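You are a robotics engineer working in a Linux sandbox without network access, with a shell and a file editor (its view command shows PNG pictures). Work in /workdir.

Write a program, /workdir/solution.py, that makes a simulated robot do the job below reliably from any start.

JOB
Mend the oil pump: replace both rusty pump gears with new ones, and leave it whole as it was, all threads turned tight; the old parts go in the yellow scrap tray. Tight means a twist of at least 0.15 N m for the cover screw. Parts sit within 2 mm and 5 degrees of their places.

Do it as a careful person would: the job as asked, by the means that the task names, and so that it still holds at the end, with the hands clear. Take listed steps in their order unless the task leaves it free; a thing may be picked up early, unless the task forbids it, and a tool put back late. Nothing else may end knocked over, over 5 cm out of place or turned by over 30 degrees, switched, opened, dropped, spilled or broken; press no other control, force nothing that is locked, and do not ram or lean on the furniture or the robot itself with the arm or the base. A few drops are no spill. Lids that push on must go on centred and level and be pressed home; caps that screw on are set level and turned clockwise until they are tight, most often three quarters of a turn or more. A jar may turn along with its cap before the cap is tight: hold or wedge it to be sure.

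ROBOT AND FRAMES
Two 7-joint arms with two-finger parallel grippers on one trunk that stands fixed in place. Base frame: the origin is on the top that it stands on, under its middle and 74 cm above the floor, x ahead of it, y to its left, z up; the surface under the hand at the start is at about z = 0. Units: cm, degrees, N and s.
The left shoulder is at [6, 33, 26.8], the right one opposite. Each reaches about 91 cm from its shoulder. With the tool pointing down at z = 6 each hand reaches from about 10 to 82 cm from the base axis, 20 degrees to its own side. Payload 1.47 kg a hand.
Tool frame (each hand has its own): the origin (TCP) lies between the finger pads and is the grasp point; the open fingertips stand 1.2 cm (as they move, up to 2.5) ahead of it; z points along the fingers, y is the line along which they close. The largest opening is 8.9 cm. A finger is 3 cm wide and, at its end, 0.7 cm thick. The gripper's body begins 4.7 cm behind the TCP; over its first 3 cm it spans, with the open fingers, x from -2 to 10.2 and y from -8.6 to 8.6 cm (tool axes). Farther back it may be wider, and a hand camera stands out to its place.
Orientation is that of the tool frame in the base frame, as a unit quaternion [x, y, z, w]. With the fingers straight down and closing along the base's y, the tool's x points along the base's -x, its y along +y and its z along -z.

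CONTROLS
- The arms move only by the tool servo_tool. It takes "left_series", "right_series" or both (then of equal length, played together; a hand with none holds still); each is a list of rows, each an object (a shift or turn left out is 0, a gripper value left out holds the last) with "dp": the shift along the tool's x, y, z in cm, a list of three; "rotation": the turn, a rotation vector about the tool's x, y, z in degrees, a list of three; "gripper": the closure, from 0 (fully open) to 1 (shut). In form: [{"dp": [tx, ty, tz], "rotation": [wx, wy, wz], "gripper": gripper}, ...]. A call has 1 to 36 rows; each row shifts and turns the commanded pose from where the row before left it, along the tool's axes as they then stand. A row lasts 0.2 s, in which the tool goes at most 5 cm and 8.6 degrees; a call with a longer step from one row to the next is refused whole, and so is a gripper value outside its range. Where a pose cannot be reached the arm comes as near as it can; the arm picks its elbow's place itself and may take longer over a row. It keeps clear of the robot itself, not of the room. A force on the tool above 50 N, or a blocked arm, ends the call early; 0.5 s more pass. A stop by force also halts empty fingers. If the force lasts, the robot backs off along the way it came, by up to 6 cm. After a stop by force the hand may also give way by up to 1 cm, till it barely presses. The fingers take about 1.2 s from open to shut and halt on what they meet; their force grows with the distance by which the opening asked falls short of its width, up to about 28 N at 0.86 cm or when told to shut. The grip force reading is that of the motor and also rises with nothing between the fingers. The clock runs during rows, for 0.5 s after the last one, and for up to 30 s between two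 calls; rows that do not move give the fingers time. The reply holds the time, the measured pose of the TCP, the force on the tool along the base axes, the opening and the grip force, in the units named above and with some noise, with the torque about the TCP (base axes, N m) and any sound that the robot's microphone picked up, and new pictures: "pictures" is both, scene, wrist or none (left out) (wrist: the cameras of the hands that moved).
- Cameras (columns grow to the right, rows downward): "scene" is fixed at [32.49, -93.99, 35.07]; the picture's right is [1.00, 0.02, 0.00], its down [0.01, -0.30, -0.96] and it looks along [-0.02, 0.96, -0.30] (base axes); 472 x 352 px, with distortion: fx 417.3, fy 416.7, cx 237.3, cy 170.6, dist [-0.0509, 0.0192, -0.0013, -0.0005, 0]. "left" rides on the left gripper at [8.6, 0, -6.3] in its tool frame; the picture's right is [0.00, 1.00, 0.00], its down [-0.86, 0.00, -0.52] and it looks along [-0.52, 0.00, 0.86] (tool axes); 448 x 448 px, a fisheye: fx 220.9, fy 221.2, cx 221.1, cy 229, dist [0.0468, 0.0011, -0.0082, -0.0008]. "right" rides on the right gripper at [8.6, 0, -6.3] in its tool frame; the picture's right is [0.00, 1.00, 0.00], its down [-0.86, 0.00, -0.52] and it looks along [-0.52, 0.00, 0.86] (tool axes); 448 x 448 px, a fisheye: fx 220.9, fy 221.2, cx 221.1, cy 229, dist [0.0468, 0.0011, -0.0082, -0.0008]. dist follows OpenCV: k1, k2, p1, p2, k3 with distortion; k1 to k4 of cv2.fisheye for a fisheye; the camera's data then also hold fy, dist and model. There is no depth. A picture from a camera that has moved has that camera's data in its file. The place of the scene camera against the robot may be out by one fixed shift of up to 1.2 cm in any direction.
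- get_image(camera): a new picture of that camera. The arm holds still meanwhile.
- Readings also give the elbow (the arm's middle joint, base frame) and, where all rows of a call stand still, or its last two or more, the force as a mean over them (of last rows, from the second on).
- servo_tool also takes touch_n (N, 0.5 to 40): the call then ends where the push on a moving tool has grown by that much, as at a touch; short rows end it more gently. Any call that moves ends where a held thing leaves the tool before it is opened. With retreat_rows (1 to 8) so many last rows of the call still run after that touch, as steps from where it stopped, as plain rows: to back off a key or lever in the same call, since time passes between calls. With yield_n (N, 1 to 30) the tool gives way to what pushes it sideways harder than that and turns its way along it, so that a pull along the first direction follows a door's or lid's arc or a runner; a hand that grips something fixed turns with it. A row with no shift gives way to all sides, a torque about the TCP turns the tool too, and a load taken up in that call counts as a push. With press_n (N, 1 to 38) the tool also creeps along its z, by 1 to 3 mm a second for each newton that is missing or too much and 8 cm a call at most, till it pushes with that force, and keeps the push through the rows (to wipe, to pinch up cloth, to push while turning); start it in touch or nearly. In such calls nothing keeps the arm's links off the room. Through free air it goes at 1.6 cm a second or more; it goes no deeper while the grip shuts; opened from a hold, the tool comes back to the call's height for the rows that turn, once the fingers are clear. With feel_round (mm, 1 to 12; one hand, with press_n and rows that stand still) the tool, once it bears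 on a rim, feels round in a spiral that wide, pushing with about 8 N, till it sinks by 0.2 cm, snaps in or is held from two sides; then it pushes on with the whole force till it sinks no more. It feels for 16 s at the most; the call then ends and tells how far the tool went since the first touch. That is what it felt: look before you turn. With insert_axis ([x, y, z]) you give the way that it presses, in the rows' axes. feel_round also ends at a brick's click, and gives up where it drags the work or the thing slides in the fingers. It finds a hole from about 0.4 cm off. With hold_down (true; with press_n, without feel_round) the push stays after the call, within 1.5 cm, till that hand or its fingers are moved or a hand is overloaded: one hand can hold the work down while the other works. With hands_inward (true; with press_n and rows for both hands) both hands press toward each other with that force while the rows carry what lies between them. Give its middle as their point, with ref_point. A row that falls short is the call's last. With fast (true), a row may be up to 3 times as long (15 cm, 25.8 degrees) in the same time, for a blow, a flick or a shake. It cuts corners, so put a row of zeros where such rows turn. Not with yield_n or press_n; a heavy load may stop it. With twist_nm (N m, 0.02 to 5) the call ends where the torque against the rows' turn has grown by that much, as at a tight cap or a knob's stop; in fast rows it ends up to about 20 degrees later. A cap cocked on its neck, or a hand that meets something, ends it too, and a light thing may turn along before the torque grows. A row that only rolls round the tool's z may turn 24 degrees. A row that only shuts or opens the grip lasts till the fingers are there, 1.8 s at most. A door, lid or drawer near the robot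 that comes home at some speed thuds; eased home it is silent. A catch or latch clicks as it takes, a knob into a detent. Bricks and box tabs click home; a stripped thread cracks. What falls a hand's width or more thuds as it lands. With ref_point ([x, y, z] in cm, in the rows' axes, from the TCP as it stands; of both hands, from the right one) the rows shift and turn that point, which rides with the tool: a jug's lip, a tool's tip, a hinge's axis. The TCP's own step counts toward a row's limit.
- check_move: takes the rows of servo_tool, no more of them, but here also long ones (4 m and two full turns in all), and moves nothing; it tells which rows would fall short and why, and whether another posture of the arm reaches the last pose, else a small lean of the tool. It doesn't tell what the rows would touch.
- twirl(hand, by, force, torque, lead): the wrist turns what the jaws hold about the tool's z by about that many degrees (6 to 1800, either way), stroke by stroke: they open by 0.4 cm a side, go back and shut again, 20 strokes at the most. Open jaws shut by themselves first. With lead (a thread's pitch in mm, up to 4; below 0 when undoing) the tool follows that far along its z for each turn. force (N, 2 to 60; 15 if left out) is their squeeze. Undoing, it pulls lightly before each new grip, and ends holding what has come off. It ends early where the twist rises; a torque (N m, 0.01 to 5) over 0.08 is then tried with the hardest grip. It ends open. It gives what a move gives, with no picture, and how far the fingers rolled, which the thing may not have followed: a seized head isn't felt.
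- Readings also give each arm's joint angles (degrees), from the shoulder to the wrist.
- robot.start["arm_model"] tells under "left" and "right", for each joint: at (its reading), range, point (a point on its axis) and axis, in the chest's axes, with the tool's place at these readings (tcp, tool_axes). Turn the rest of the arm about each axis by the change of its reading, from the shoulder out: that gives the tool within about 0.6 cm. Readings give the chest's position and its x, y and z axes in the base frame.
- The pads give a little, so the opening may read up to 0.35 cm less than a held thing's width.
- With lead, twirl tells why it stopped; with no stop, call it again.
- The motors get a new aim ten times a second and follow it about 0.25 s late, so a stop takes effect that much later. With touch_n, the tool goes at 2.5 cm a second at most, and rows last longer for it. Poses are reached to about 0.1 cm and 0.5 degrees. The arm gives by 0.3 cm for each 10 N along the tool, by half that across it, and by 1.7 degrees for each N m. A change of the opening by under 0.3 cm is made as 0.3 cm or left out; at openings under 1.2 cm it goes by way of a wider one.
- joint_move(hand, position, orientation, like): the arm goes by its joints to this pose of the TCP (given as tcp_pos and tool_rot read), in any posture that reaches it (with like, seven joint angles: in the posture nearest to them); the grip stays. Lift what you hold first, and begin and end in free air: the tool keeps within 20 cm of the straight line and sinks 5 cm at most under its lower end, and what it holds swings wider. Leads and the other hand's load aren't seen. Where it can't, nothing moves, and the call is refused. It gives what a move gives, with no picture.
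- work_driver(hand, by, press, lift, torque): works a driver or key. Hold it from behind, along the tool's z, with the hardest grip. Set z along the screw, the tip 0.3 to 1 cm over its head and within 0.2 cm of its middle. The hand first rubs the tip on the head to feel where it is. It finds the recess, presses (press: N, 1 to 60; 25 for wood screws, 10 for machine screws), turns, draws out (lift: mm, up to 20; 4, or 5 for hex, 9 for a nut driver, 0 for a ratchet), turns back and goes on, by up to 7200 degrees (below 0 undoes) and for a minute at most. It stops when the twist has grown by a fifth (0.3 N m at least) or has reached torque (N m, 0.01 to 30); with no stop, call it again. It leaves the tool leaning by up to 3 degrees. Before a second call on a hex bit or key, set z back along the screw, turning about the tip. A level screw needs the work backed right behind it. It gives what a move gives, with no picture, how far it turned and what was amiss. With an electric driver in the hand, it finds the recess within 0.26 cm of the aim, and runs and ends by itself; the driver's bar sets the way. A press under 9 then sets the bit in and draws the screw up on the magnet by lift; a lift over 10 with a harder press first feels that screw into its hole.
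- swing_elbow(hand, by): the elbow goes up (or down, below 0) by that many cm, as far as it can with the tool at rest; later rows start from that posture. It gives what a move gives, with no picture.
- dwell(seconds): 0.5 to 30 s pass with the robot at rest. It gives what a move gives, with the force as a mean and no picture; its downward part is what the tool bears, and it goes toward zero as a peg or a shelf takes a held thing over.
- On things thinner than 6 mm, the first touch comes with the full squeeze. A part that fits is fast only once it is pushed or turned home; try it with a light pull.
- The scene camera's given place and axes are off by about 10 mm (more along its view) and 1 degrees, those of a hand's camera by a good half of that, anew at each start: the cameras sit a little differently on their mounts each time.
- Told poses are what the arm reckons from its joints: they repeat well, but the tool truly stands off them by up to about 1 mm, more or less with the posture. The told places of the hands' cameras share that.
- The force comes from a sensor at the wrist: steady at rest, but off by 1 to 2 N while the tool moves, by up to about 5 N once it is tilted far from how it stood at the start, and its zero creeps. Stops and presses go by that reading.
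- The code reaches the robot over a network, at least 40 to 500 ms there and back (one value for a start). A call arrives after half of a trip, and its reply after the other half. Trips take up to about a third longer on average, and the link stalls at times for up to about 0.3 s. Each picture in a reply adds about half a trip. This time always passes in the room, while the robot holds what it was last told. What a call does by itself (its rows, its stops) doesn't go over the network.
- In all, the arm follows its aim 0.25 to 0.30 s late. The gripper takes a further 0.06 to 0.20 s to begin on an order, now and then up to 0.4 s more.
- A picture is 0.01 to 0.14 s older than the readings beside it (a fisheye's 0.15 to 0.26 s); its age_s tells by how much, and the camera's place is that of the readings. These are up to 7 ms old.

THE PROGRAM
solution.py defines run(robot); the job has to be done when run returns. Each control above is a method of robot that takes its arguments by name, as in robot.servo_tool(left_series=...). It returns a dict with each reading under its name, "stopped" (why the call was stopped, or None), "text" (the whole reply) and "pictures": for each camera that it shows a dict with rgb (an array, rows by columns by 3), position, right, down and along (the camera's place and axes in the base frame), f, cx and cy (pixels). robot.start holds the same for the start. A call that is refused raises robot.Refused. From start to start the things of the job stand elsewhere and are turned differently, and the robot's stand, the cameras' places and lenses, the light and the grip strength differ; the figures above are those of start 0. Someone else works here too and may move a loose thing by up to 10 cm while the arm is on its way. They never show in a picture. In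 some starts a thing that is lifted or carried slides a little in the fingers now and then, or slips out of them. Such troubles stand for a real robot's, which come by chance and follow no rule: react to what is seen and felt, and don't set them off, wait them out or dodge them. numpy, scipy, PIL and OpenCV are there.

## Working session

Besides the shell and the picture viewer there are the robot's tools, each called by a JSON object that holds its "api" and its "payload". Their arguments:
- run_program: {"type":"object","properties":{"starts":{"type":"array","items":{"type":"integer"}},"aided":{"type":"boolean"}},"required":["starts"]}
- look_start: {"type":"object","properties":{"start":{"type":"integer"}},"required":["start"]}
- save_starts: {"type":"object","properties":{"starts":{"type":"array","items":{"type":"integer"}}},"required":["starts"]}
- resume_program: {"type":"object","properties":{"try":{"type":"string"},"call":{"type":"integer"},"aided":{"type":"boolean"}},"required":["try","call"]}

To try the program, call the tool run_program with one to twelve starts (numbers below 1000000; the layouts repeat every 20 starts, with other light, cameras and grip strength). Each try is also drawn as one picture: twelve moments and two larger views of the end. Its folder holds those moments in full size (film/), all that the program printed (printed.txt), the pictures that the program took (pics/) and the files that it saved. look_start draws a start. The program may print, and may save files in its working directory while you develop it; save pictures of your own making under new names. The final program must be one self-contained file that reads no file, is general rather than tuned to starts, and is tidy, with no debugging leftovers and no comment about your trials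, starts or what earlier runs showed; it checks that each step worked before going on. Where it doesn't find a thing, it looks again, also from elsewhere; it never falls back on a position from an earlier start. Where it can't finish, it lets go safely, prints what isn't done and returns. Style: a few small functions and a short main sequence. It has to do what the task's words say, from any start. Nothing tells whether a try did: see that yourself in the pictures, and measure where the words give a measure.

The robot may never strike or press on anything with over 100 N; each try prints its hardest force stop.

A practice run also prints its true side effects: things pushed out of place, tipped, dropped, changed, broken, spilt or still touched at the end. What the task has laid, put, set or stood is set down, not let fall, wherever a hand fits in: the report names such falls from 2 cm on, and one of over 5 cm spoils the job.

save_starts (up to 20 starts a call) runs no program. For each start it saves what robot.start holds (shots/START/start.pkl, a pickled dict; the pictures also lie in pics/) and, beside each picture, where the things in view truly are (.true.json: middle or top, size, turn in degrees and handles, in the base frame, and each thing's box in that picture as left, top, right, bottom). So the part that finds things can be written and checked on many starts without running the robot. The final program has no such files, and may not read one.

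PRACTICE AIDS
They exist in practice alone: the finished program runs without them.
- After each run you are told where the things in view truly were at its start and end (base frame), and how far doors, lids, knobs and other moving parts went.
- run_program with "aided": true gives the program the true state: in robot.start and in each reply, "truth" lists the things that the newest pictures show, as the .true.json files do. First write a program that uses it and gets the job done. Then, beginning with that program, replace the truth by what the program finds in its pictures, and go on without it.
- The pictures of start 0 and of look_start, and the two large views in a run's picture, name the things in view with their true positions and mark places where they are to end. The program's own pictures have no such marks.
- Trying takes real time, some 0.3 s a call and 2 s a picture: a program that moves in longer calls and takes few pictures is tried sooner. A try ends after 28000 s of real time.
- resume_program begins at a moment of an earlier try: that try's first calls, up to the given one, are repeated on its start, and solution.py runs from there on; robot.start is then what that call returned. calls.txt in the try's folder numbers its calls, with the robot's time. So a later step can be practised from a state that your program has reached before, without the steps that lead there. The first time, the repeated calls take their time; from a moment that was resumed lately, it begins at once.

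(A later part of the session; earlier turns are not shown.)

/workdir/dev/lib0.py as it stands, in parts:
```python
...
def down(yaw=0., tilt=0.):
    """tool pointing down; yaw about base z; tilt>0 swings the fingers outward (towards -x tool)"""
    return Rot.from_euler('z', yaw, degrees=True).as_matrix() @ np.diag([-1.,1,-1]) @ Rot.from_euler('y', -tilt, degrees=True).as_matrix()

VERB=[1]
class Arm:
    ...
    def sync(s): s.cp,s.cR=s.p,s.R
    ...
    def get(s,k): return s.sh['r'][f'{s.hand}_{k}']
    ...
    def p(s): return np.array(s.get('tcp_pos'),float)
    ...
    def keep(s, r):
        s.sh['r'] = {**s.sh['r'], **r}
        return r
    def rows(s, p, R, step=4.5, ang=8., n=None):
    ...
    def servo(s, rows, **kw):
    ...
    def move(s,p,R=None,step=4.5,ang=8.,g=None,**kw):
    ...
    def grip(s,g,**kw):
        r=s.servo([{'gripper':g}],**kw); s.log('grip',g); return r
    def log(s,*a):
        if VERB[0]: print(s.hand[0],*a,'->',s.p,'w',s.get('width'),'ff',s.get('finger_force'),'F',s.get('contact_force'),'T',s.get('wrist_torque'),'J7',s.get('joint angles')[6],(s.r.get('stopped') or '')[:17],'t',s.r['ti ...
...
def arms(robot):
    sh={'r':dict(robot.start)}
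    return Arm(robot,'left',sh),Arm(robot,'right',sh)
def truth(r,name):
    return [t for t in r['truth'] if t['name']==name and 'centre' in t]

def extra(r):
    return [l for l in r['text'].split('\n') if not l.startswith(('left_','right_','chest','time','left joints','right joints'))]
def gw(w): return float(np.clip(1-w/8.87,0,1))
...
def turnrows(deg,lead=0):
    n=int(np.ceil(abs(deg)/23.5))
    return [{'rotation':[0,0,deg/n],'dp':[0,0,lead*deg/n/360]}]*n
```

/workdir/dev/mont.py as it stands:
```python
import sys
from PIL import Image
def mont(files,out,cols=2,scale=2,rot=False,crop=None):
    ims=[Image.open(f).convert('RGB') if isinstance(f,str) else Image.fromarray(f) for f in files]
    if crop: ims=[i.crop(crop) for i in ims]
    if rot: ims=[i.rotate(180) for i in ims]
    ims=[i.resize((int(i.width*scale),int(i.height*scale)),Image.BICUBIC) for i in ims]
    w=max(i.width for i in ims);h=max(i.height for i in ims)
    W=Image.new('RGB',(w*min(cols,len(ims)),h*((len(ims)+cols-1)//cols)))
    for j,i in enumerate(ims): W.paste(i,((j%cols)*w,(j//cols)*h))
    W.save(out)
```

```bash
cd /workdir; d=$(ls -d runs/* | tail -1); echo $d; cat $d/printed.txt | cut -c1-170 | head -42; tail -1 $d/calls.txt
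```

```text
runs/010_start0
(0, 0, -1) [-0.1   0.09 -0.01] [-0.16  0.    0.32]
(0, 0, -1) [-0.04  0.02  0.04] [-0.24 -0.08  0.32]
(0, 0, -1) [-0.04 -0.    0.03] [-0.24 -0.08  0.16]
(0, 0, -1) [-0.08  0.1  -0.  ] [-0.24 -0.08  0.32]
(0, 0, -0.2) [-0.1  -0.02  0.01] [-0.24 -0.08  0.32]
(0, 0, -0.2) [-0.12 -0.01  0.03] [-0.24 -0.08  0.32]
(0, 0, -0.2) [-0.12 -0.04 -0.03] [-0.24 -0.08  0.32]
(0.05, 0, 0) [-0.06 -0.04 -0.  ] [-0.24 -0.08  0.32]
(0.05, 0, 0) [-0.11 -0.04 -0.01] [-0.24 -0.08  0.32]
(0.05, 0, 0) [-0.03 -0.06 -0.  ] [-0.24 -0.08  0.32]
(0, 0, 0) [-0.03 -0.05 -0.01] [-0.24 -0.08  0.32]
(0, 0, 0) [-0.03 -0.05 -0.01] [-0.24 -0.08  0.32]
(0, 0, 1) [-0.08  0.11  0.02] [-0.24 -0.08  0.32]
(0, 0, 1) [-0.09  0.03  0.02] [-0.24 -0.08  0.32]
(-0.15, 0, 0) [-0.04  0.03  0.04] [-0.24 -0.08  0.32]
l move [38.1  2.   3.8] -> [38.03  2.01  3.82] w 2.93 ff 0.0 F [0.3, 0.7, 0.0] T [-0.09, 0.03, -0.01] J7 -61.2  t 350.0
l move [38.1  2.   2.9] -> [38.07  2.    3.3 ] w 2.93 ff 0.1 F [0.1, 0.4, 0.4] T [-0.04, 0.03, -0.01] J7 -61.8 stopped in row 7  t 352.3
l grip 1 -> [38.09  1.98  3.35] w 2.13 ff 27.8 F [0.6, 0.2, 1.4] T [-0.06, 0.0, -0.04] J7 -61.8  t 354.1
   T [([38.1, 2.0, 1.3], -90.0, [0.0, 2.5])]
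l move [38.1  2.  12. ] -> [37.96  2.08 12.03] w 2.13 ff 27.9 F [-0.1, 0.2, -2.0] T [-0.04, -0.02, -0.01] J7 -49.7  t 356.5
   T [([38.0, 2.1, 9.9], -90.0, [8.6, 11.2])]
l move [ 27.2 -12.    7.9] -> [ 27.2  -12.05   8.25] w 2.13 ff 28.4 F [0.2, 0.2, -1.5] T [-0.04, 0.03, -0.01] J7 -36.0 stopped in row 21 t 364.7
   T [([27.1, -12.0, 6.1], -90.0, [4.9, 7.4])]
l move [ 27.05 -12.     7.9 ] -> [ 27.06 -12.02   9.68] w 2.07 ff 28.0 F [0.3, 0.4, -1.8] T [-0.03, 0.03, -0.02] J7 -34.6 stopped in row 8  t 370.3
   T [([27.0, -12.1, 7.4], -90.0, [6.1, 8.8])]
l move [ 27.35 -12.     7.9 ] -> [ 27.31 -12.05   9.68] w 2.07 ff 27.8 F [0.1, 0.1, -1.9] T [-0.02, 0.01, -0.01] J7 -34.8 stopped in row 9  t 375.7
   T [([27.3, -12.1, 7.4], -90.0, [6.1, 8.7])]
l move [ 27.2  -12.15   7.9 ] -> [ 27.22 -12.15   9.7 ] w 2.07 ff 28.3 F [0.1, 0.4, -1.9] T [-0.07, 0.01, 0.0] J7 -34.5 stopped in row 9  t 380.9
   T [([27.2, -12.2, 7.4], -90.0, [6.1, 8.8])]
l move [ 27.2  -11.85   7.9 ] -> [ 27.16 -11.93   8.41] w 2.07 ff 27.8 F [0.0, 0.2, -1.6] T [-0.03, 0.0, 0.0] J7 -35.1 stopped in row 19 t 388.4
   T [([27.1, -12.0, 6.2], -90.0, [4.9, 7.5])]
l move [ 27.5 -12.    7.9] -> [ 27.43 -12.07  10.32] w 2.03 ff 27.6 F [0.0, 0.3, -2.0] T [-0.05, 0.01, -0.01] J7 -34.0 stopped in row 3  t 392.9
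   T [([27.4, -12.1, 7.5], -90.0, [6.2, 8.8])]
l move [ 27.2 -11.7   7.9] -> [ 27.19 -11.82  10.08] w 2.03 ff 27.8 F [0.6, -0.8, -2.4] T [-0.08, 0.0, 0.0] J7 -33.7 stopped in row 6  t 397.7
   T [([27.2, -11.9, 7.2], -90.0, [5.9, 8.6])]
l feel -> [ 27.2  -11.83   8.87] w 2.03 ff 27.5 F [0.4, -0.1, 8.4] T [0.26, 0.13, 0.05] J7 -32.7  t 416.1
['the left tool went since the first touch: [-0.08, 0.0, -0.06]']
   T [([27.2, -11.9, 6.1], -90.0, [4.8, 7.3])]
   T [([23.7, -8.9, 5.9], 105.0, [4.8, 7.0]), ([30.7, -15.1, 5.9], 118.0, [4.8, 7.0])]
172 416.1 s servo_tool
```

```bash
cd /workdir; cat > dev/e9.py <<'EOF'
def q(r,name,f=lambda t:1): print('   T',[(t['centre'],t['yaw'],t['foot_top_z']) for t in truth(r,name) if f(t)])
def run(robot):
    L,R=arms(robot)
    VERB[0]=0
    L.grip(gw(3.4)); L.sync(); L.cR=L.R
    L.move([27.2,-12,12],down(90))
    xy=(30.7,-15.1)
    L.move([*xy,12],down(280-110),g=gw(2.1))
    L.move([*xy,12],down(280))
    L.move([*xy,8.85],step=.5,touch_n=3)
    for i in range(8):
        r=L.servo([{'gripper':1}]); print('T0',L.get('wrist_torque'))
        VERB[0]=1
        r=L.servo(turnrows(280,.125),twist_nm=.2,pictures='wrist'); L.log('stroke'); q(r,'cover screw',lambda t:t['centre'][0]>27); print(extra(r))
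        if r['stopped']: break
        L.servo([{'gripper':gw(2.1)}]+turnrows(-280))
    for i in range(4):
        r=L.servo([{'rotation':[0,0,2]}]*3,pictures='wrist'); L.log('more'); q(r,'cover screw',lambda t:t['centre'][0]>27)
    L.grip(gw(2.1))
    r=L.keep(robot.twirl(hand='left',by=90,force=30,torque=.3,lead=1.25)); L.log('twirl'); print(extra(r))
    r=robot.get_image(camera='left'); q(r,'cover screw',lambda t:t['centre'][0]>27)
EOF
cat dev/lib0.py dev/e9.py > solution.py
```

```text
(no output)
```

{"api": "resume_program", "payload": {"try": "010_start0", "call": 172, "aided": true}}

```text
start 0: the program ran to its end; ended at 501 s after 29 calls; force stops 0; side effects: op cover is still touched; picture: runs/011_start0/film.png
truly, at the start (base frame, cm): new pump gear middle [19.2, 23.3, 2.6], turned 179.0 degrees; new pump gear middle [19.8, -0.7, 2.6], turned 132.0 degrees; pump cover middle [27.2, -12.0, 6.1], turned -90.0 degrees; cover screw middle [23.7, -8.9, 5.4], turned -90.0 degrees; cover screw middle [30.7, -15.1, 5.4], turned -90.0 degrees; yellow scrap tray top [28.1, -35.9, 0.4], turned -52.0 degrees; leaflet middle [58.1, -21.6, 13.3], turned -71.0 degrees; red hex key middle [24.7, 15.6, 5.7], turned -63.0 degrees; yellow scrap tray middle [28.1, -35.9, 1.5], turned -52.0 degrees; gear board middle [21.0, 13.7, 1.6], turned -63.0 degrees
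truly, at the end (base frame, cm): pump cover middle [27.2, -12.1, 6.1], turned -90.0 degrees; cover screw middle [23.7, -8.9, 5.9], turned 105.0 degrees; cover screw middle [30.7, -15.1, 5.4], turned 103.0 degrees; rusty pump gear middle [26.1, -33.1, 3.0], turned -91.0 degrees; rusty pump gear middle [30.2, -38.6, 3.0], turned -72.0 degrees; yellow scrap tray top [28.1, -35.9, 0.4], turned -52.0 degrees; yellow scrap tray middle [28.1, -35.9, 1.5], turned -52.0 degrees; leaflet middle [58.1, -21.6, 13.3], turned -71.0 degrees; gear board middle [21.0, 13.7, 1.6], turned -63.0 degrees
T0 [-0.03, -0.01, -0.03]
l stroke -> [ 30.58 -15.02   8.38] w 1.27 ff 28.3 F [0.0, -2.7, -0.2] T [-0.07, 0.01, -0.01] J7 -119.6  t 434.8
   T [([30.7, -15.1, 5.8], -162.0, [4.7, 6.9])]
[]
T0 [-0.01, 0.0, 0.0]
l stroke -> [ 30.59 -15.04   8.17] w 1.27 ff 27.9 F [1.5, -3.8, 0.0] T [-0.17, 0.02, 0.0] J7 -119.5  t 444.8
   T [([30.7, -15.1, 5.7], -81.0, [4.6, 6.8])]
[]
T0 [-0.03, -0.01, -0.01]
l stroke -> [ 30.58 -15.04   8.17] w 1.31 ff 28.3 F [0.5, -2.0, 0.9] T [-0.17, 0.04, -0.01] J7 -119.5  t 454.1
   T [([30.7, -15.1, 5.6], 1.0, [4.5, 6.8])]
[]
T0 [-0.06, 0.02, 0.0]
l stroke -> [ 30.59 -15.03   8.17] w 1.27 ff 27.7 F [0.8, -1.6, 3.1] T [-0.14, 0.07, -0.01] J7 -119.2  t 463.0
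   T [([30.7, -15.1, 5.6], 82.0, [4.5, 6.7])]
[]
T0 [-0.02, 0.11, 0.01]
l stroke -> [ 30.55 -15.06   8.17] w 1.27 ff 28.5 F [-0.1, 0.2, 7.1] T [-0.16, 0.05, 0.02] J7 -118.0  t 472.3
   T [([30.7, -15.1, 5.5], 163.0, [4.4, 6.6])]
[]
T0 [0.0, 0.17, -0.03]
l stroke -> [ 30.53 -15.03   8.17] w 1.27 ff 27.8 F [-1.0, 0.6, 3.2] T [-0.08, 0.05, -0.05] J7 48.1 stopped in row 6  t 482.3
   T [([30.7, -15.1, 5.4], 104.0, [4.3, 6.5])]
['stopped in row 6 (left hand): the torque grew by the amount asked; the commanded pose is now the measured one']
l more -> [ 30.6  -15.02   8.15] w 1.27 ff 27.8 F [-1.0, 0.6, 3.2] T [-0.09, 0.03, 0.16] J7 42.7  t 484.0
   T [([30.7, -15.1, 5.4], 104.0, [4.3, 6.5])]
l more -> [ 30.63 -15.01   8.15] w 1.31 ff 27.8 F [0.8, -0.1, 2.8] T [-0.07, 0.01, 0.12] J7 37.3  t 485.8
   T [([30.7, -15.1, 5.4], 104.0, [4.3, 6.5])]
l more -> [ 30.64 -14.99   8.15] w 1.31 ff 27.1 F [0.3, 0.2, 0.8] T [-0.03, -0.02, 0.09] J7 31.3  t 487.6
   T [([30.7, -15.1, 5.4], 104.0, [4.3, 6.5])]
l more -> [ 30.64 -14.99   8.15] w 1.27 ff 27.7 F [-0.2, 2.8, 0.9] T [-0.09, 0.08, 0.01] J7 26.1  t 489.4
   T [([30.7, -15.1, 5.4], 104.0, [4.3, 6.5])]
l grip 0.7632468996617813 -> [ 30.64 -15.03   8.16] w 2.07 ff 0.1 F [0.1, 0.2, 0.0] T [-0.03, 0.02, -0.02] J7 26.0  t 491.2
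l twirl -> [ 30.7  -15.1    8.19] w 2.07 ff 0.0 F [0.3, 0.2, 0.3] T [-0.02, 0.02, -0.02] J7 -48.0  t 500.3
['fingers rolled: 90.0', 'strokes: 2']
   T [([30.7, -15.1, 5.4], 103.0, [4.3, 6.5])]
```

```bash
cd /workdir; d=$(ls -d runs/* | tail -1); echo $d; cat $d/printed.txt | cut -c1-170 | head -20; tail -1 $d/calls.txt
```

```text
runs/011_start0
T0 [-0.03, -0.01, -0.03]
l stroke -> [ 30.58 -15.02   8.38] w 1.27 ff 28.3 F [0.0, -2.7, -0.2] T [-0.07, 0.01, -0.01] J7 -119.6  t 434.8
   T [([30.7, -15.1, 5.8], -162.0, [4.7, 6.9])]
[]
T0 [-0.01, 0.0, 0.0]
l stroke -> [ 30.59 -15.04   8.17] w 1.27 ff 27.9 F [1.5, -3.8, 0.0] T [-0.17, 0.02, 0.0] J7 -119.5  t 444.8
   T [([30.7, -15.1, 5.7], -81.0, [4.6, 6.8])]
[]
T0 [-0.03, -0.01, -0.01]
l stroke -> [ 30.58 -15.04   8.17] w 1.31 ff 28.3 F [0.5, -2.0, 0.9] T [-0.17, 0.04, -0.01] J7 -119.5  t 454.1
   T [([30.7, -15.1, 5.6], 1.0, [4.5, 6.8])]
[]
T0 [-0.06, 0.02, 0.0]
l stroke -> [ 30.59 -15.03   8.17] w 1.27 ff 27.7 F [0.8, -1.6, 3.1] T [-0.14, 0.07, -0.01] J7 -119.2  t 463.0
   T [([30.7, -15.1, 5.6], 82.0, [4.5, 6.7])]
[]
T0 [-0.02, 0.11, 0.01]
l stroke -> [ 30.55 -15.06   8.17] w 1.27 ff 28.5 F [-0.1, 0.2, 7.1] T [-0.16, 0.05, 0.02] J7 -118.0  t 472.3
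   T [([30.7, -15.1, 5.5], 163.0, [4.4, 6.6])]
[]
201 500.8 s get_image
```

```bash
cd /workdir
cat > dev/e10.py <<'EOF'
def q(r,name,f=lambda t:1): print('   T',[(t['centre'],t['yaw'],t['foot_top_z']) for t in truth(r,name) if f(t)])
def run(robot):
    L,R=arms(robot)
    L.move([30.7,-15.1,17],down(108),g=gw(3.5))
    print(robot.check_move(left_series=L.rows([24.7,15.6,17],down(108),n=1)+[{'dp':[0,0,6]},{'dp':[15,0,0]},{'dp':[0,-15,0]}]))
    L.move([24.7,15.6,17],down(108),pictures='wrist')
    L.move([24.7,15.6,11.6],step=1.5,touch_n=3)
    r=L.grip(1,pictures='wrist'); q(r,'red hex key')
    r=L.move([24.7,15.6,20],step=1,pictures='wrist'); q(r,'red hex key')
    for xy in [(23.7,-8.9),(30.7,-15.1)]:
        r=L.move([*xy,20],down(200),pictures='wrist'); q(r,'red hex key')
        L.move([*xy,18.7 if xy[0]<25 else 18.2],step=.5)
        for i in range(3):
            r=L.keep(robot.work_driver(hand='left',by=2200,press=10,lift=5,torque=.45)); L.sync(); L.log('driver'); print(extra(r), L.R[:,2].round(3))
            r2=robot.get_image(camera='left'); q(r2,'cover screw'); q(r2,'red hex key')
            if r['stopped']: break
        r=L.move([*L.p[:2],20],step=.5,pictures='wrist'); q(r,'red hex key')
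    r=L.move([24.7,15.6,20],down(117),pictures='wrist'); q(r,'red hex key')
    L.move([24.7,15.6,15],step=2)
    r=L.move([24.7,15.6,11.2],step=.2,touch_n=3,pictures='wrist'); q(r,'red hex key')
EOF
cat dev/lib0.py dev/e10.py > solution.py
```

```text
(no output)
```

{"api": "resume_program", "payload": {"try": "011_start0", "call": 200, "aided": true}}

```text
start 0: the program ran to its end; ended at 538 s after 19 calls; force stops 0; side effects: op key is still touched; picture: runs/012_start0/film.png
truly, at the start (base frame, cm): new pump gear middle [19.2, 23.3, 2.6], turned 179.0 degrees; new pump gear middle [19.8, -0.7, 2.6], turned 132.0 degrees; pump cover middle [27.2, -12.0, 6.1], turned -90.0 degrees; cover screw middle [23.7, -8.9, 5.4], turned -90.0 degrees; cover screw middle [30.7, -15.1, 5.4], turned -90.0 degrees; yellow scrap tray top [28.1, -35.9, 0.4], turned -52.0 degrees; leaflet middle [58.1, -21.6, 13.3], turned -71.0 degrees; red hex key middle [24.7, 15.6, 5.7], turned -63.0 degrees; yellow scrap tray middle [28.1, -35.9, 1.5], turned -52.0 degrees; gear board middle [21.0, 13.7, 1.6], turned -63.0 degrees
truly, at the end (base frame, cm): pump cover middle [27.2, -12.1, 6.1], turned -90.0 degrees; cover screw middle [23.7, -8.9, 5.9], turned 105.0 degrees; cover screw middle [30.7, -15.1, 5.4], turned 103.0 degrees; rusty pump gear middle [26.1, -33.1, 3.0], turned -91.0 degrees; rusty pump gear middle [30.2, -38.6, 3.0], turned -72.0 degrees; yellow scrap tray top [28.1, -35.9, 0.4], turned -52.0 degrees; red hex key middle [24.7, 15.6, 5.7], turned -71.0 degrees; gear board middle [21.0, 13.7, 1.6], turned -63.0 degrees; yellow scrap tray middle [28.1, -35.9, 1.5], turned -52.0 degrees; leaflet middle [58.1, -21.6, 13.3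], turned -71.0 degrees
-> [24.88 15.63 11.67] w 3.48 ff 0.0 F [0.2, 0.0, -0.1] T [-0.01, 0.02, -0.01] J7 -26.2  t 509.7
l grip 1 -> [24.9  15.61 11.69] w 1.81 ff 27.7 F [-0.2, 0.7, 2.6] T [0.02, 0.07, -0.01] J7 -26.2  t 512.2
   T [([24.8, 15.6, 5.7], -72.0, [0.4, 11.0])]
l move [24.7 15.6 20. ] -> [24.78 15.66 15.51] w 0.0 ff 22.3 F [-0.2, -0.2, -0.3] T [0.04, -0.03, -0.02] J7 -26.2 stopped in row 5  t 514.3
   T [([24.7, 15.6, 5.7], -71.0, [0.4, 11.0])]
l move [23.7 -8.9 20. ] -> [23.72 -8.86 19.91] w 0.0 ff 23.3 F [0.0, 0.4, -0.2] T [-0.04, 0.0, -0.01] J7 86.4  t 518.0
   T [([24.7, 15.6, 5.7], -71.0, [0.4, 11.0])]
l move [23.7 -8.9 18.7] -> [23.75 -8.81 18.59] w 0.0 ff 22.5 F [0.1, 0.2, -0.1] T [-0.04, 0.01, -0.01] J7 86.7  t 519.8
l driver -> [23.76 -8.8  18.62] w 0.0 ff 22.2 F [0.0, 0.2, 0.1] T [-0.03, 0.0, -0.01] J7 86.6 shut, and nothing t 520.4
['turned: 0.0', 'stopped: shut, and nothing is held'] [-0.004 -0.001 -1.   ]
   T [([23.7, -8.9, 5.9], 105.0, [4.8, 7.0]), ([30.7, -15.1, 5.4], 103.0, [4.3, 6.5])]
   T [([24.7, 15.6, 5.7], -71.0, [0.4, 11.0])]
l move [23.76 -8.8  20.  ] -> [23.71 -8.86 20.03] w 0.0 ff 22.7 F [0.1, 0.1, -0.3] T [-0.01, 0.01, -0.01] J7 86.3  t 522.6
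   T [([24.7, 15.6, 5.7], -71.0, [0.4, 11.0])]
l move [ 30.7 -15.1  20. ] -> [ 30.66 -15.17  20.  ] w 0.0 ff 22.4 F [0.0, 0.1, -0.3] T [-0.02, 0.0, -0.03] J7 88.2  t 524.6
   T [([24.7, 15.6, 5.7], -71.0, [0.4, 11.0])]
l move [ 30.7 -15.1  18.2] -> [ 30.62 -15.13  18.2 ] w 0.0 ff 22.2 F [0.0, 0.2, -0.3] T [-0.02, 0.0, -0.02] J7 88.6  t 526.6
l driver -> [ 30.63 -15.13  18.22] w 0.0 ff 22.5 F [0.2, 0.2, 0.1] T [-0.03, 0.03, -0.02] J7 88.6 shut, and nothing t 527.0
['turned: 0.0', 'stopped: shut, and nothing is held'] [ 0.004  0.001 -1.   ]
   T [([23.7, -8.9, 5.9], 105.0, [4.8, 7.0]), ([30.7, -15.1, 5.4], 103.0, [4.3, 6.5])]
   T [([24.7, 15.6, 5.7], -71.0, [0.4, 11.0])]
l move [ 30.63 -15.13  20.  ] -> [ 30.62 -15.17  19.99] w 0.0 ff 22.3 F [0.2, 0.1, -0.2] T [-0.01, 0.02, -0.01] J7 88.2  t 529.5
   T [([24.7, 15.6, 5.7], -71.0, [0.4, 11.0])]
l move [24.7 15.6 20. ] -> [24.69 15.57 19.97] w 0.0 ff 22.8 F [0.1, 0.0, 0.2] T [0.01, 0.03, -0.02] J7 -21.7  t 533.0
   T [([24.7, 15.6, 5.7], -71.0, [0.4, 11.0])]
l move [24.7 15.6 15. ] -> [24.74 15.57 15.05] w 0.0 ff 22.8 F [0.6, 0.0, 0.3] T [0.0, 0.08, -0.02] J7 -21.8  t 534.9
l move [24.7 15.6 11.2] -> [24.81 15.54 13.38] w 0.0 ff 22.7 F [0.1, 0.3, 0.3] T [-0.03, 0.01, -0.01] J7 -21.8 stopped in row 11 t 538.0
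   T [([24.7, 15.6, 5.7], -71.0, [0.4, 11.0])]
```

```bash
cd /workdir; d=$(ls -d runs/* | tail -1); echo $d; cat $d/printed.txt | cut -c1-700 | head -22; tail -1 $d/calls.txt; ls $d/pics | grep png | tr '\n' ' '
```

```text
runs/012_start0
l move [ 30.7 -15.1  17. ] -> [ 30.7  -15.08  17.  ] w 3.48 ff 0.0 F [0.3, 0.1, -0.2] T [-0.02, 0.03, -0.01] J7 -8.2  t 502.5
{'stopped': None, 'text': 'every row is in reach', 'every row is in reach': '', 'truth': [{'name': 'new pump gear', 'centre': [27.2, -13.8, 3.7], 'size': [4.3, 4.1, 5.2], 'yaw': 179.0, 'tilt': 0, 'foot_top_z': [1.1, 6.3]}, {'name': 'pump cover', 'centre': [27.2, -12.1, 6.1], 'size': [10.0, 9.1, 2.5], 'yaw': -90.0, 'tilt': 0, 'foot_top_z': [4.8, 7.3]}, {'name': 'cover screw', 'centre': [23.7, -8.9, 5.9], 'size': [1.3, 1.3, 2.2], 'yaw': 105.0, 'tilt': 0, 'foot_top_z': [4.8, 7.0]}, {'name': 'cover screw', 'centre': [30.7, -15.1, 5.4], 'size': [1.3, 1.3, 2.2], 'yaw': 103.0, 'tilt': 0, 'foot_top_z': [4.3, 6.5]}, {'name': 'rusty pump gear', 'centre': [26.1, -33.1, 3.0], 'size': [4.3, 4.1, 5.2], 'y
l move [24.7 15.6 17. ] -> [24.82 15.66 17.09] w 3.48 ff 0.1 F [0.1, 0.1, -0.1] T [-0.02, 0.01, -0.02] J7 -26.1  t 506.3
l move [24.7 15.6 11.6] -> [24.88 15.63 11.67] w 3.48 ff 0.0 F [0.2, 0.0, -0.1] T [-0.01, 0.02, -0.01] J7 -26.2  t 509.7
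l grip 1 -> [24.9  15.61 11.69] w 1.81 ff 27.7 F [-0.2, 0.7, 2.6] T [0.02, 0.07, -0.01] J7 -26.2  t 512.2
   T [([24.8, 15.6, 5.7], -72.0, [0.4, 11.0])]
l move [24.7 15.6 20. ] -> [24.78 15.66 15.51] w 0.0 ff 22.3 F [-0.2, -0.2, -0.3] T [0.04, -0.03, -0.02] J7 -26.2 stopped in row 5  t 514.3
   T [([24.7, 15.6, 5.7], -71.0, [0.4, 11.0])]
l move [23.7 -8.9 20. ] -> [23.72 -8.86 19.91] w 0.0 ff 23.3 F [0.0, 0.4, -0.2] T [-0.04, 0.0, -0.01] J7 86.4  t 518.0
   T [([24.7, 15.6, 5.7], -71.0, [0.4, 11.0])]
l move [23.7 -8.9 18.7] -> [23.75 -8.81 18.59] w 0.0 ff 22.5 F [0.1, 0.2, -0.1] T [-0.04, 0.01, -0.01] J7 86.7  t 519.8
l driver -> [23.76 -8.8  18.62] w 0.0 ff 22.2 F [0.0, 0.2, 0.1] T [-0.03, 0.0, -0.01] J7 86.6 shut, and nothing t 520.4
['turned: 0.0', 'stopped: shut, and nothing is held'] [-0.004 -0.001 -1.   ]
   T [([23.7, -8.9, 5.9], 105.0, [4.8, 7.0]), ([30.7, -15.1, 5.4], 103.0, [4.3, 6.5])]
   T [([24.7, 15.6, 5.7], -71.0, [0.4, 11.0])]
l move [23.76 -8.8  20.  ] -> [23.71 -8.86 20.03] w 0.0 ff 22.7 F [0.1, 0.1, -0.3] T [-0.01, 0.01, -0.01] J7 86.3  t 522.6
   T [([24.7, 15.6, 5.7], -71.0, [0.4, 11.0])]
l move [ 30.7 -15.1  20. ] -> [ 30.66 -15.17  20.  ] w 0.0 ff 22.4 F [0.0, 0.1, -0.3] T [-0.02, 0.0, -0.03] J7 88.2  t 524.6
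   T [([24.7, 15.6, 5.7], -71.0, [0.4, 11.0])]
l move [ 30.7 -15.1  18.2] -> [ 30.62 -15.13  18.2 ] w 0.0 ff 22.2 F [0.0, 0.2, -0.3] T [-0.02, 0.0, -0.02] J7 88.6  t 526.6
l driver -> [ 30.63 -15.13  18.22] w 0.0 ff 22.5 F [0.2, 0.2, 0.1] T [-0.03, 0.03, -0.02] J7 88.6 shut, and nothing t 527.0
['turned: 0.0', 'stopped: shut, and nothing is held'] [ 0.004  0.001 -1.   ]
219 538.0 s servo_tool
254_left.png 256_left.png 257_left.png 258_left.png 261_left.png 262_left.png 263_left.png 267_left.png 268_left.png 269_left.png 271_left.png 
```

```bash
cd /workdir; python3 -c "
import sys,glob; sys.path.insert(0,'dev')
from mont import *
mont([f'runs/012_start0/pics/{n}_left.png' for n in ['254','256','257']],'v/a.png',3,1.6,True,crop=(84,110,364,380))
"
```

```text
(no output)
```

View /workdir/v/a.png

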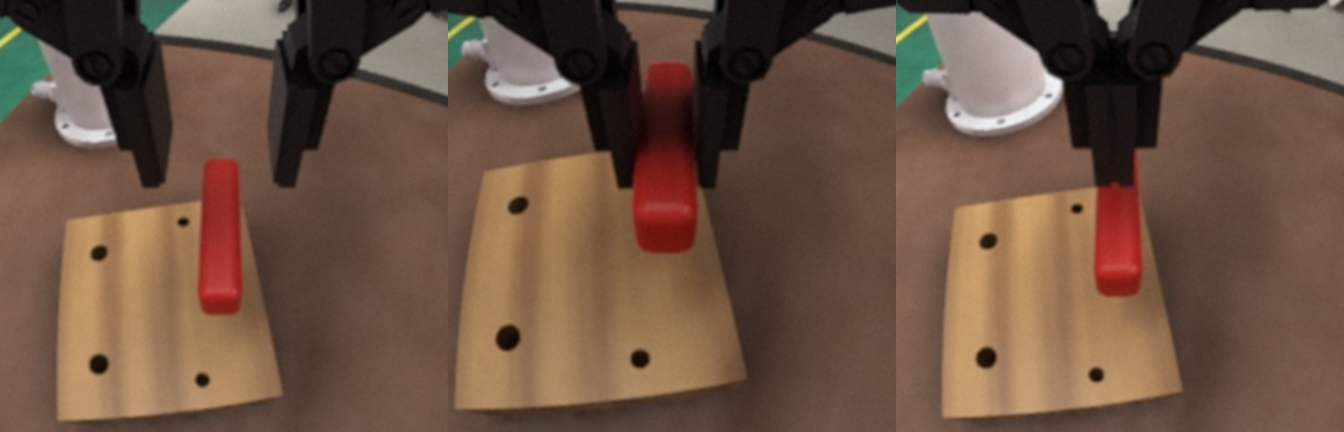

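```bash
cd /workdir; python3 - <<'EOF'
s=open('dev/e10.py').read()
a=s.index("    L.move([30.7,-15.1,17]"); b=s.index("    for xy in")
s=s[:a]+"""    L.move([24.7,15.6,15],down(108),g=gw(3.5))
    L.move([24.7,15.6,11.6],step=1.5,touch_n=3)
    r=L.grip(1); 
    for z in (12,12.5,13.5,15):
        r=L.move([24.7,15.6,z],step=.5,pictures='wrist'); q(r,'red hex key'); print(r['stopped'])
    r=L.move([24.7,15.6,20],step=1,pictures='wrist'); q(r,'red hex key')
    if L.get('width')<1: return
"""+s[b:]
open('dev/e10.py','w').write(s)
EOF
cat dev/lib0.py dev/e10.py > solution.py; sed -n 203,208p runs/012_start0/calls.txt
```

```text
203 506.3 s servo_tool
204 509.7 s servo_tool
205 512.2 s servo_tool
206 514.3 s servo_tool
207 518.0 s servo_tool
208 519.8 s servo_tool
```

{"api": "resume_program", "payload": {"try": "012_start0", "call": 206, "aided": true}}

```text
start 0: the program ran to its end; ended at 639 s after 21 calls; force stops 0; side effects: op key is still touched; picture: runs/013_start0/film.png
truly, at the start (base frame, cm): new pump gear middle [19.2, 23.3, 2.6], turned 179.0 degrees; new pump gear middle [19.8, -0.7, 2.6], turned 132.0 degrees; pump cover middle [27.2, -12.0, 6.1], turned -90.0 degrees; cover screw middle [23.7, -8.9, 5.4], turned -90.0 degrees; cover screw middle [30.7, -15.1, 5.4], turned -90.0 degrees; yellow scrap tray top [28.1, -35.9, 0.4], turned -52.0 degrees; leaflet middle [58.1, -21.6, 13.3], turned -71.0 degrees; red hex key middle [24.7, 15.6, 5.7], turned -63.0 degrees; yellow scrap tray middle [28.1, -35.9, 1.5], turned -52.0 degrees; gear board middle [21.0, 13.7, 1.6], turned -63.0 degrees
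truly, at the end (base frame, cm): pump cover middle [27.2, -12.1, 6.1], turned -90.0 degrees; cover screw middle [23.7, -8.9, 5.9], turned 8.0 degrees; cover screw middle [30.7, -15.1, 5.4], turned 85.0 degrees; rusty pump gear middle [26.1, -33.1, 3.0], turned -91.0 degrees; rusty pump gear middle [30.2, -38.6, 3.0], turned -72.0 degrees; yellow scrap tray top [28.1, -35.9, 0.4], turned -52.0 degrees; red hex key middle [24.7, 15.8, 5.7], turned -63.0 degrees; gear board middle [21.0, 13.8, 1.6], turned -63.0 degrees; yellow scrap tray middle [28.1, -35.9, 1.5], turned -52.0 degrees; leaflet middle [58.1, -21.6, 13.3], turned -71.0 degrees
6.1  t 525.1
   T [([24.6, 15.7, 7.6], -72.0, [2.2, 13.0])]
None
l move [24.7 15.6 15. ] -> [24.71 15.61 14.91] w 1.81 ff 27.7 F [0.0, 0.3, -0.8] T [-0.03, -0.01, -0.01] J7 -26.2  t 526.9
   T [([24.6, 15.8, 9.1], -72.0, [3.7, 14.5])]
None
l move [24.7 15.6 20. ] -> [24.66 15.62 19.97] w 1.81 ff 28.2 F [-0.1, 0.1, -0.8] T [-0.02, -0.02, -0.02] J7 -26.2  t 529.1
   T [([24.6, 15.8, 14.1], -72.0, [8.7, 19.6])]
l move [23.7 -8.9 20. ] -> [23.74 -8.94 19.99] w 1.81 ff 27.7 F [0.1, -0.1, -0.5] T [0.0, 0.01, -0.02] J7 86.4  t 532.7
   T [([23.5, -9.0, 14.2], 20.0, [8.8, 19.6])]
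l move [23.7 -8.9 18.7] -> [23.71 -8.91 18.77] w 1.81 ff 27.7 F [0.1, 0.1, -0.5] T [-0.01, 0.01, -0.02] J7 86.6  t 534.6
l driver -> [23.07 -8.88 18.15] w 1.81 ff 28.0 F [0.1, 0.2, -0.6] T [-0.03, 0.01, -0.01] J7 -6.7 the bit has found t 597.8
['turned: 0.0', 'stopped: the bit has found no recess'] [ 0.007 -0.028 -1.   ]
   T [([23.7, -8.9, 5.9], 8.0, [4.8, 7.0]), ([30.7, -15.1, 5.4], 103.0, [4.3, 6.5])]
   T [([23.0, -8.8, 12.3], -73.0, [6.9, 17.8])]
l move [23.07 -8.88 20.  ] -> [23.07 -8.81 20.04] w 1.81 ff 27.6 F [0.1, 0.2, -0.7] T [-0.02, 0.02, -0.02] J7 -7.5  t 600.3
   T [([23.0, -8.7, 14.2], -73.0, [8.7, 19.7])]
l move [ 30.7 -15.1  20. ] -> [ 30.67 -15.09  19.96] w 1.81 ff 28.2 F [-0.2, 0.3, -0.8] T [-0.04, -0.03, -0.01] J7 88.1  t 603.9
   T [([30.4, -15.2, 14.2], 20.0, [8.8, 19.6])]
l move [ 30.7 -15.1  18.2] -> [ 30.66 -15.08  18.2 ] w 1.81 ff 27.7 F [0.0, -0.1, -0.7] T [0.02, 0.0, -0.01] J7 88.4  t 605.9
l driver -> [ 30.65 -15.11  17.15] w 1.81 ff 27.9 F [0.1, 0.6, 0.1] T [-0.04, 0.06, -0.01] J7 34.9 the twist has gro t 625.7
['turned: 19.0', 'stopped: the twist has grown'] [ 0.022 -0.009 -1.   ]
   T [([23.7, -8.9, 5.9], 8.0, [4.8, 7.0]), ([30.7, -15.1, 5.4], 85.0, [4.3, 6.5])]
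   T [([30.5, -15.0, 11.4], -36.0, [5.9, 16.8])]
l move [ 30.65 -15.11  20.  ] -> [ 30.68 -15.1   20.  ] w 1.81 ff 28.3 F [0.1, 0.1, -0.6] T [-0.01, 0.01, -0.01] J7 33.8  t 628.8
   T [([30.5, -15.0, 14.2], -36.0, [8.8, 19.7])]
l move [24.7 15.6 20. ] -> [24.78 15.65 19.96] w 1.81 ff 27.8 F [0.5, -0.3, -0.5] T [0.05, 0.08, -0.01] J7 -28.8  t 631.4
   T [([24.6, 15.8, 14.1], -63.0, [8.8, 19.5])]
l move [24.7 15.6 15. ] -> [24.82 15.61 15.  ] w 1.81 ff 28.0 F [-0.3, 0.2, -0.5] T [-0.03, -0.03, -0.01] J7 -28.6  t 633.1
l move [24.7 15.6 11.2] -> [24.82 15.61 11.52] w 1.81 ff 27.4 F [0.4, -0.4, 0.9] T [-0.05, -0.01, -0.01] J7 -28.7 stopped in row 19 t 638.1
   T [([24.7, 15.8, 5.7], -63.0, [0.4, 11.1])]
```

```bash
cd /workdir; d=$(ls -d runs/* | tail -1); echo $d; cat $d/printed.txt | cut -c1-300 | head -22; tail -1 $d/calls.txt; ls $d/pics | grep png | tr '\n' ' '
```

```text
runs/013_start0
l move [24.7 15.6 15. ] -> [24.68 15.55 14.94] w 3.51 ff 0.0 F [0.2, -0.1, -0.4] T [0.02, 0.03, -0.02] J7 -25.6  t 516.9
l move [24.7 15.6 11.6] -> [24.69 15.56 11.53] w 3.51 ff 0.1 F [0.1, 0.1, 0.0] T [-0.01, 0.02, -0.01] J7 -25.7  t 519.1
l grip 1 -> [24.69 15.57 11.54] w 1.81 ff 27.8 F [0.3, 0.1, 0.0] T [-0.04, 0.0, -0.01] J7 -26.1  t 520.9
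l move [24.7 15.6 12. ] -> [24.69 15.59 11.94] w 1.81 ff 27.2 F [0.3, 0.2, -0.8] T [0.0, 0.01, -0.01] J7 -26.1  t 522.1
   T [([24.6, 15.8, 6.1], -72.0, [0.7, 11.5])]
None
l move [24.7 15.6 12.5] -> [24.69 15.61 12.43] w 1.81 ff 27.4 F [0.2, 0.0, -0.6] T [0.02, 0.01, -0.02] J7 -26.1  t 523.5
   T [([24.6, 15.8, 6.6], -72.0, [1.1, 12.0])]
None
l move [24.7 15.6 13.5] -> [24.71 15.59 13.44] w 1.81 ff 28.5 F [0.0, 0.2, -0.8] T [-0.03, 0.01, -0.02] J7 -26.1  t 525.1
   T [([24.6, 15.7, 7.6], -72.0, [2.2, 13.0])]
None
l move [24.7 15.6 15. ] -> [24.71 15.61 14.91] w 1.81 ff 27.7 F [0.0, 0.3, -0.8] T [-0.03, -0.01, -0.01] J7 -26.2  t 526.9
   T [([24.6, 15.8, 9.1], -72.0, [3.7, 14.5])]
None
l move [24.7 15.6 20. ] -> [24.66 15.62 19.97] w 1.81 ff 28.2 F [-0.1, 0.1, -0.8] T [-0.02, -0.02, -0.02] J7 -26.2  t 529.1
   T [([24.6, 15.8, 14.1], -72.0, [8.7, 19.6])]
l move [23.7 -8.9 20. ] -> [23.74 -8.94 19.99] w 1.81 ff 27.7 F [0.1, -0.1, -0.5] T [0.0, 0.01, -0.02] J7 86.4  t 532.7
   T [([23.5, -9.0, 14.2], 20.0, [8.8, 19.6])]
l move [23.7 -8.9 18.7] -> [23.71 -8.91 18.77] w 1.81 ff 27.7 F [0.1, 0.1, -0.5] T [-0.01, 0.01, -0.02] J7 86.6  t 534.6
l driver -> [23.07 -8.88 18.15] w 1.81 ff 28.0 F [0.1, 0.2, -0.6] T [-0.03, 0.01, -0.01] J7 -6.7 the bit has found t 597.8
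['turned: 0.0', 'stopped: the bit has found no recess'] [ 0.007 -0.028 -1.   ]
227 638.1 s servo_tool
258_left.png 263_left.png 264_left.png 265_left.png 266_left.png 267_left.png 268_left.png 272_left.png 273_left.png 274_left.png 277_left.png 278_left.png 279_left.png 282_left.png 
```

```bash
cd /workdir; grep -n driver runs/013_start0/calls.txt; cat > dev/e11.py <<'EOF'
def q(r,name,f=lambda t:1): return [(t['centre'],t['yaw']) for t in truth(r,name) if f(t)]
def run(robot):
    L,R=arms(robot)
    VERB[0]=0
    for d in [3]*5+[-3]*20+[3]*22:
        r=L.servo([{'rotation':[0,0,d]}],pictures='wrist' if 0 else 'none') if 0 else L.servo([{'rotation':[0,0,d]}])
        print(d,round(np.degrees(np.arctan2(-L.R[1,0],-L.R[0,0])),1),L.get('wrist_torque')[2],L.get('contact_force'),q(r,'cover screw',lambda t:t['centre'][0]>27),q(r,'red hex key'))
EOF
cat dev/lib0.py dev/e11.py > solution.py
```

```text
217:217 597.8 s work_driver
222:222 625.7 s work_driver
```

{"api": "resume_program", "payload": {"try": "013_start0", "call": 222, "aided": true}}

```text
start 0: the program ran to its end; ended at 600 s after 47 calls; force stops 0; side effects: none; picture: runs/014_start0/film.png
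truly, at the start (base frame, cm): new pump gear middle [19.2, 23.3, 2.6], turned 179.0 degrees; new pump gear middle [19.8, -0.7, 2.6], turned 132.0 degrees; pump cover middle [27.2, -12.0, 6.1], turned -90.0 degrees; cover screw middle [23.7, -8.9, 5.4], turned -90.0 degrees; cover screw middle [30.7, -15.1, 5.4], turned -90.0 degrees; yellow scrap tray top [28.1, -35.9, 0.4], turned -52.0 degrees; leaflet middle [58.1, -21.6, 13.3], turned -71.0 degrees; red hex key middle [24.7, 15.6, 5.7], turned -63.0 degrees; yellow scrap tray middle [28.1, -35.9, 1.5], turned -52.0 degrees; gear board middle [21.0, 13.7, 1.6], turned -63.0 degrees
truly, at the end (base frame, cm): pump cover middle [27.2, -12.1, 6.1], turned -90.0 degrees; cover screw middle [23.7, -8.9, 5.9], turned 105.0 degrees; cover screw middle [30.7, -15.1, 5.4], turned 103.0 degrees; rusty pump gear middle [26.1, -33.1, 3.0], turned -91.0 degrees; rusty pump gear middle [30.2, -38.6, 3.0], turned -72.0 degrees; yellow scrap tray top [28.1, -35.9, 0.4], turned -52.0 degrees; red hex key middle [20.9, -1.5, 1.4], turned 104.0 degrees; gear board middle [21.0, 13.7, 1.6], turned -63.0 degrees; yellow scrap tray middle [28.1, -35.9, 1.5], turned -52.0 degrees; leaflet middle [58.1, -21.6, 13.3], turned -71.0 degrees
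-0.2] [([30.7, -15.1, 5.4], 103.0)] [([20.9, -1.5, 1.4], 104.0)]
-3 -33.7 -0.02 [-0.1, 0.3, -0.1] [([30.7, -15.1, 5.4], 103.0)] [([20.9, -1.5, 1.4], 104.0)]
-3 -30.6 -0.02 [0.1, 0.1, -0.1] [([30.7, -15.1, 5.4], 103.0)] [([20.9, -1.5, 1.4], 104.0)]
-3 -27.4 -0.02 [0.0, 0.3, -0.1] [([30.7, -15.1, 5.4], 103.0)] [([20.9, -1.5, 1.4], 104.0)]
-3 -24.6 -0.02 [-0.1, 0.1, 0.0] [([30.7, -15.1, 5.4], 103.0)] [([20.9, -1.5, 1.4], 104.0)]
-3 -21.6 -0.01 [0.0, 0.4, 0.0] [([30.7, -15.1, 5.4], 103.0)] [([20.9, -1.5, 1.4], 104.0)]
3 -24.3 -0.01 [0.0, 0.2, 0.0] [([30.7, -15.1, 5.4], 103.0)] [([20.9, -1.5, 1.4], 104.0)]
3 -27.4 0.0 [0.0, 0.2, 0.0] [([30.7, -15.1, 5.4], 103.0)] [([20.9, -1.5, 1.4], 104.0)]
3 -30.5 -0.01 [0.0, 0.2, -0.1] [([30.7, -15.1, 5.4], 103.0)] [([20.9, -1.5, 1.4], 104.0)]
3 -33.6 -0.01 [-0.1, -0.1, 0.4] [([30.7, -15.1, 5.4], 103.0)] [([20.9, -1.5, 1.4], 104.0)]
3 -36.4 -0.01 [-0.1, 0.3, -0.2] [([30.7, -15.1, 5.4], 103.0)] [([20.9, -1.5, 1.4], 104.0)]
3 -39.6 -0.01 [-0.2, 0.2, -0.1] [([30.7, -15.1, 5.4], 103.0)] [([20.9, -1.5, 1.4], 104.0)]
3 -42.5 -0.01 [-0.2, 0.2, 0.0] [([30.7, -15.1, 5.4], 103.0)] [([20.9, -1.5, 1.4], 104.0)]
3 -45.7 -0.01 [-0.2, 0.1, 0.1] [([30.7, -15.1, 5.4], 103.0)] [([20.9, -1.5, 1.4], 104.0)]
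3 -48.5 -0.01 [0.0, 0.3, 0.0] [([30.7, -15.1, 5.4], 103.0)] [([20.9, -1.5, 1.4], 104.0)]
3 -51.5 -0.01 [-0.1, 0.2, -0.1] [([30.7, -15.1, 5.4], 103.0)] [([20.9, -1.5, 1.4], 104.0)]
3 -54.4 -0.02 [0.2, 0.2, 0.1] [([30.7, -15.1, 5.4], 103.0)] [([20.9, -1.5, 1.4], 104.0)]
3 -57.3 -0.01 [-0.1, 0.3, 0.1] [([30.7, -15.1, 5.4], 103.0)] [([20.9, -1.5, 1.4], 104.0)]
3 -60.3 -0.01 [0.0, 0.0, 0.1] [([30.7, -15.1, 5.4], 103.0)] [([20.9, -1.5, 1.4], 104.0)]
3 -63.3 -0.01 [-0.1, 0.1, 0.0] [([30.7, -15.1, 5.4], 103.0)] [([20.9, -1.5, 1.4], 104.0)]
3 -66.3 -0.01 [-0.1, 0.2, 0.0] [([30.7, -15.1, 5.4], 103.0)] [([20.9, -1.5, 1.4], 104.0)]
3 -69.4 -0.02 [0.2, 0.1, -0.2] [([30.7, -15.1, 5.4], 103.0)] [([20.9, -1.5, 1.4], 104.0)]
3 -72.3 -0.02 [0.0, 0.1, 0.1] [([30.7, -15.1, 5.4], 103.0)] [([20.9, -1.5, 1.4], 104.0)]
3 -75.3 -0.01 [-0.1, 0.2, -0.1] [([30.7, -15.1, 5.4], 103.0)] [([20.9, -1.5, 1.4], 104.0)]
3 -78.4 -0.02 [-0.1, 0.1, -0.2] [([30.7, -15.1, 5.4], 103.0)] [([20.9, -1.5, 1.4], 104.0)]
3 -81.2 -0.01 [-0.1, 0.3, 0.1] [([30.7, -15.1, 5.4], 103.0)] [([20.9, -1.5, 1.4], 104.0)]
3 -84.5 -0.01 [-0.2, 0.1, -0.1] [([30.7, -15.1, 5.4], 103.0)] [([20.9, -1.5, 1.4], 104.0)]
3 -87.6 -0.02 [-0.1, 0.2, -0.1] [([30.7, -15.1, 5.4], 103.0)] [([20.9, -1.5, 1.4], 104.0)]
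```

```bash
cd /workdir; d=$(ls -d runs/* | tail -1); echo $d; cat $d/printed.txt | cut -c1-100 | head -27
```

```text
runs/014_start0
3 -69.5 -0.01 [0.1, -0.1, 0.0] [([30.7, -15.1, 5.4], 103.0)] [([20.9, -1.5, 1.4], 104.0)]
3 -72.3 -0.01 [0.0, 0.2, 0.0] [([30.7, -15.1, 5.4], 103.0)] [([20.9, -1.5, 1.4], 104.0)]
3 -75.5 -0.01 [0.0, 0.2, -0.1] [([30.7, -15.1, 5.4], 103.0)] [([20.9, -1.5, 1.4], 104.0)]
3 -78.3 -0.02 [0.0, 0.1, 0.2] [([30.7, -15.1, 5.4], 103.0)] [([20.9, -1.5, 1.4], 104.0)]
3 -81.6 -0.02 [0.0, 0.1, 0.0] [([30.7, -15.1, 5.4], 103.0)] [([20.9, -1.5, 1.4], 104.0)]
-3 -78.5 -0.02 [0.0, 0.1, -0.1] [([30.7, -15.1, 5.4], 103.0)] [([20.9, -1.5, 1.4], 104.0)]
-3 -75.3 -0.01 [0.1, 0.0, 0.2] [([30.7, -15.1, 5.4], 103.0)] [([20.9, -1.5, 1.4], 104.0)]
-3 -72.4 -0.01 [0.0, -0.1, -0.1] [([30.7, -15.1, 5.4], 103.0)] [([20.9, -1.5, 1.4], 104.0)]
-3 -69.5 -0.01 [0.0, 0.3, -0.1] [([30.7, -15.1, 5.4], 103.0)] [([20.9, -1.5, 1.4], 104.0)]
-3 -66.4 -0.02 [0.1, 0.1, 0.0] [([30.7, -15.1, 5.4], 103.0)] [([20.9, -1.5, 1.4], 104.0)]
-3 -63.3 -0.02 [0.1, 0.2, -0.2] [([30.7, -15.1, 5.4], 103.0)] [([20.9, -1.5, 1.4], 104.0)]
-3 -60.3 -0.01 [0.1, 0.1, 0.0] [([30.7, -15.1, 5.4], 103.0)] [([20.9, -1.5, 1.4], 104.0)]
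-3 -57.5 -0.01 [-0.1, 0.2, -0.2] [([30.7, -15.1, 5.4], 103.0)] [([20.9, -1.5, 1.4], 104.0)]
-3 -54.3 -0.01 [0.0, 0.2, -0.2] [([30.7, -15.1, 5.4], 103.0)] [([20.9, -1.5, 1.4], 104.0)]
-3 -51.6 -0.02 [0.0, 0.0, 0.2] [([30.7, -15.1, 5.4], 103.0)] [([20.9, -1.5, 1.4], 104.0)]
-3 -48.5 -0.02 [-0.3, 0.3, 0.2] [([30.7, -15.1, 5.4], 103.0)] [([20.9, -1.5, 1.4], 104.0)]
-3 -45.3 -0.01 [-0.2, 0.1, -0.1] [([30.7, -15.1, 5.4], 103.0)] [([20.9, -1.5, 1.4], 104.0)]
-3 -42.5 -0.01 [0.0, 0.2, -0.1] [([30.7, -15.1, 5.4], 103.0)] [([20.9, -1.5, 1.4], 104.0)]
-3 -39.5 -0.01 [0.0, 0.1, -0.2] [([30.7, -15.1, 5.4], 103.0)] [([20.9, -1.5, 1.4], 104.0)]
-3 -36.5 -0.02 [-0.1, 0.1, -0.2] [([30.7, -15.1, 5.4], 103.0)] [([20.9, -1.5, 1.4], 104.0)]
-3 -33.7 -0.02 [-0.1, 0.3, -0.1] [([30.7, -15.1, 5.4], 103.0)] [([20.9, -1.5, 1.4], 104.0)]
-3 -30.6 -0.02 [0.1, 0.1, -0.1] [([30.7, -15.1, 5.4], 103.0)] [([20.9, -1.5, 1.4], 104.0)]
-3 -27.4 -0.02 [0.0, 0.3, -0.1] [([30.7, -15.1, 5.4], 103.0)] [([20.9, -1.5, 1.4], 104.0)]
-3 -24.6 -0.02 [-0.1, 0.1, 0.0] [([30.7, -15.1, 5.4], 103.0)] [([20.9, -1.5, 1.4], 104.0)]
-3 -21.6 -0.01 [0.0, 0.4, 0.0] [([30.7, -15.1, 5.4], 103.0)] [([20.9, -1.5, 1.4], 104.0)]
3 -24.3 -0.01 [0.0, 0.2, 0.0] [([30.7, -15.1, 5.4], 103.0)] [([20.9, -1.5, 1.4], 104.0)]
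3 -27.4 0.0 [0.0, 0.2, 0.0] [([30.7, -15.1, 5.4], 103.0)] [([20.9, -1.5, 1.4], 104.0)]
```

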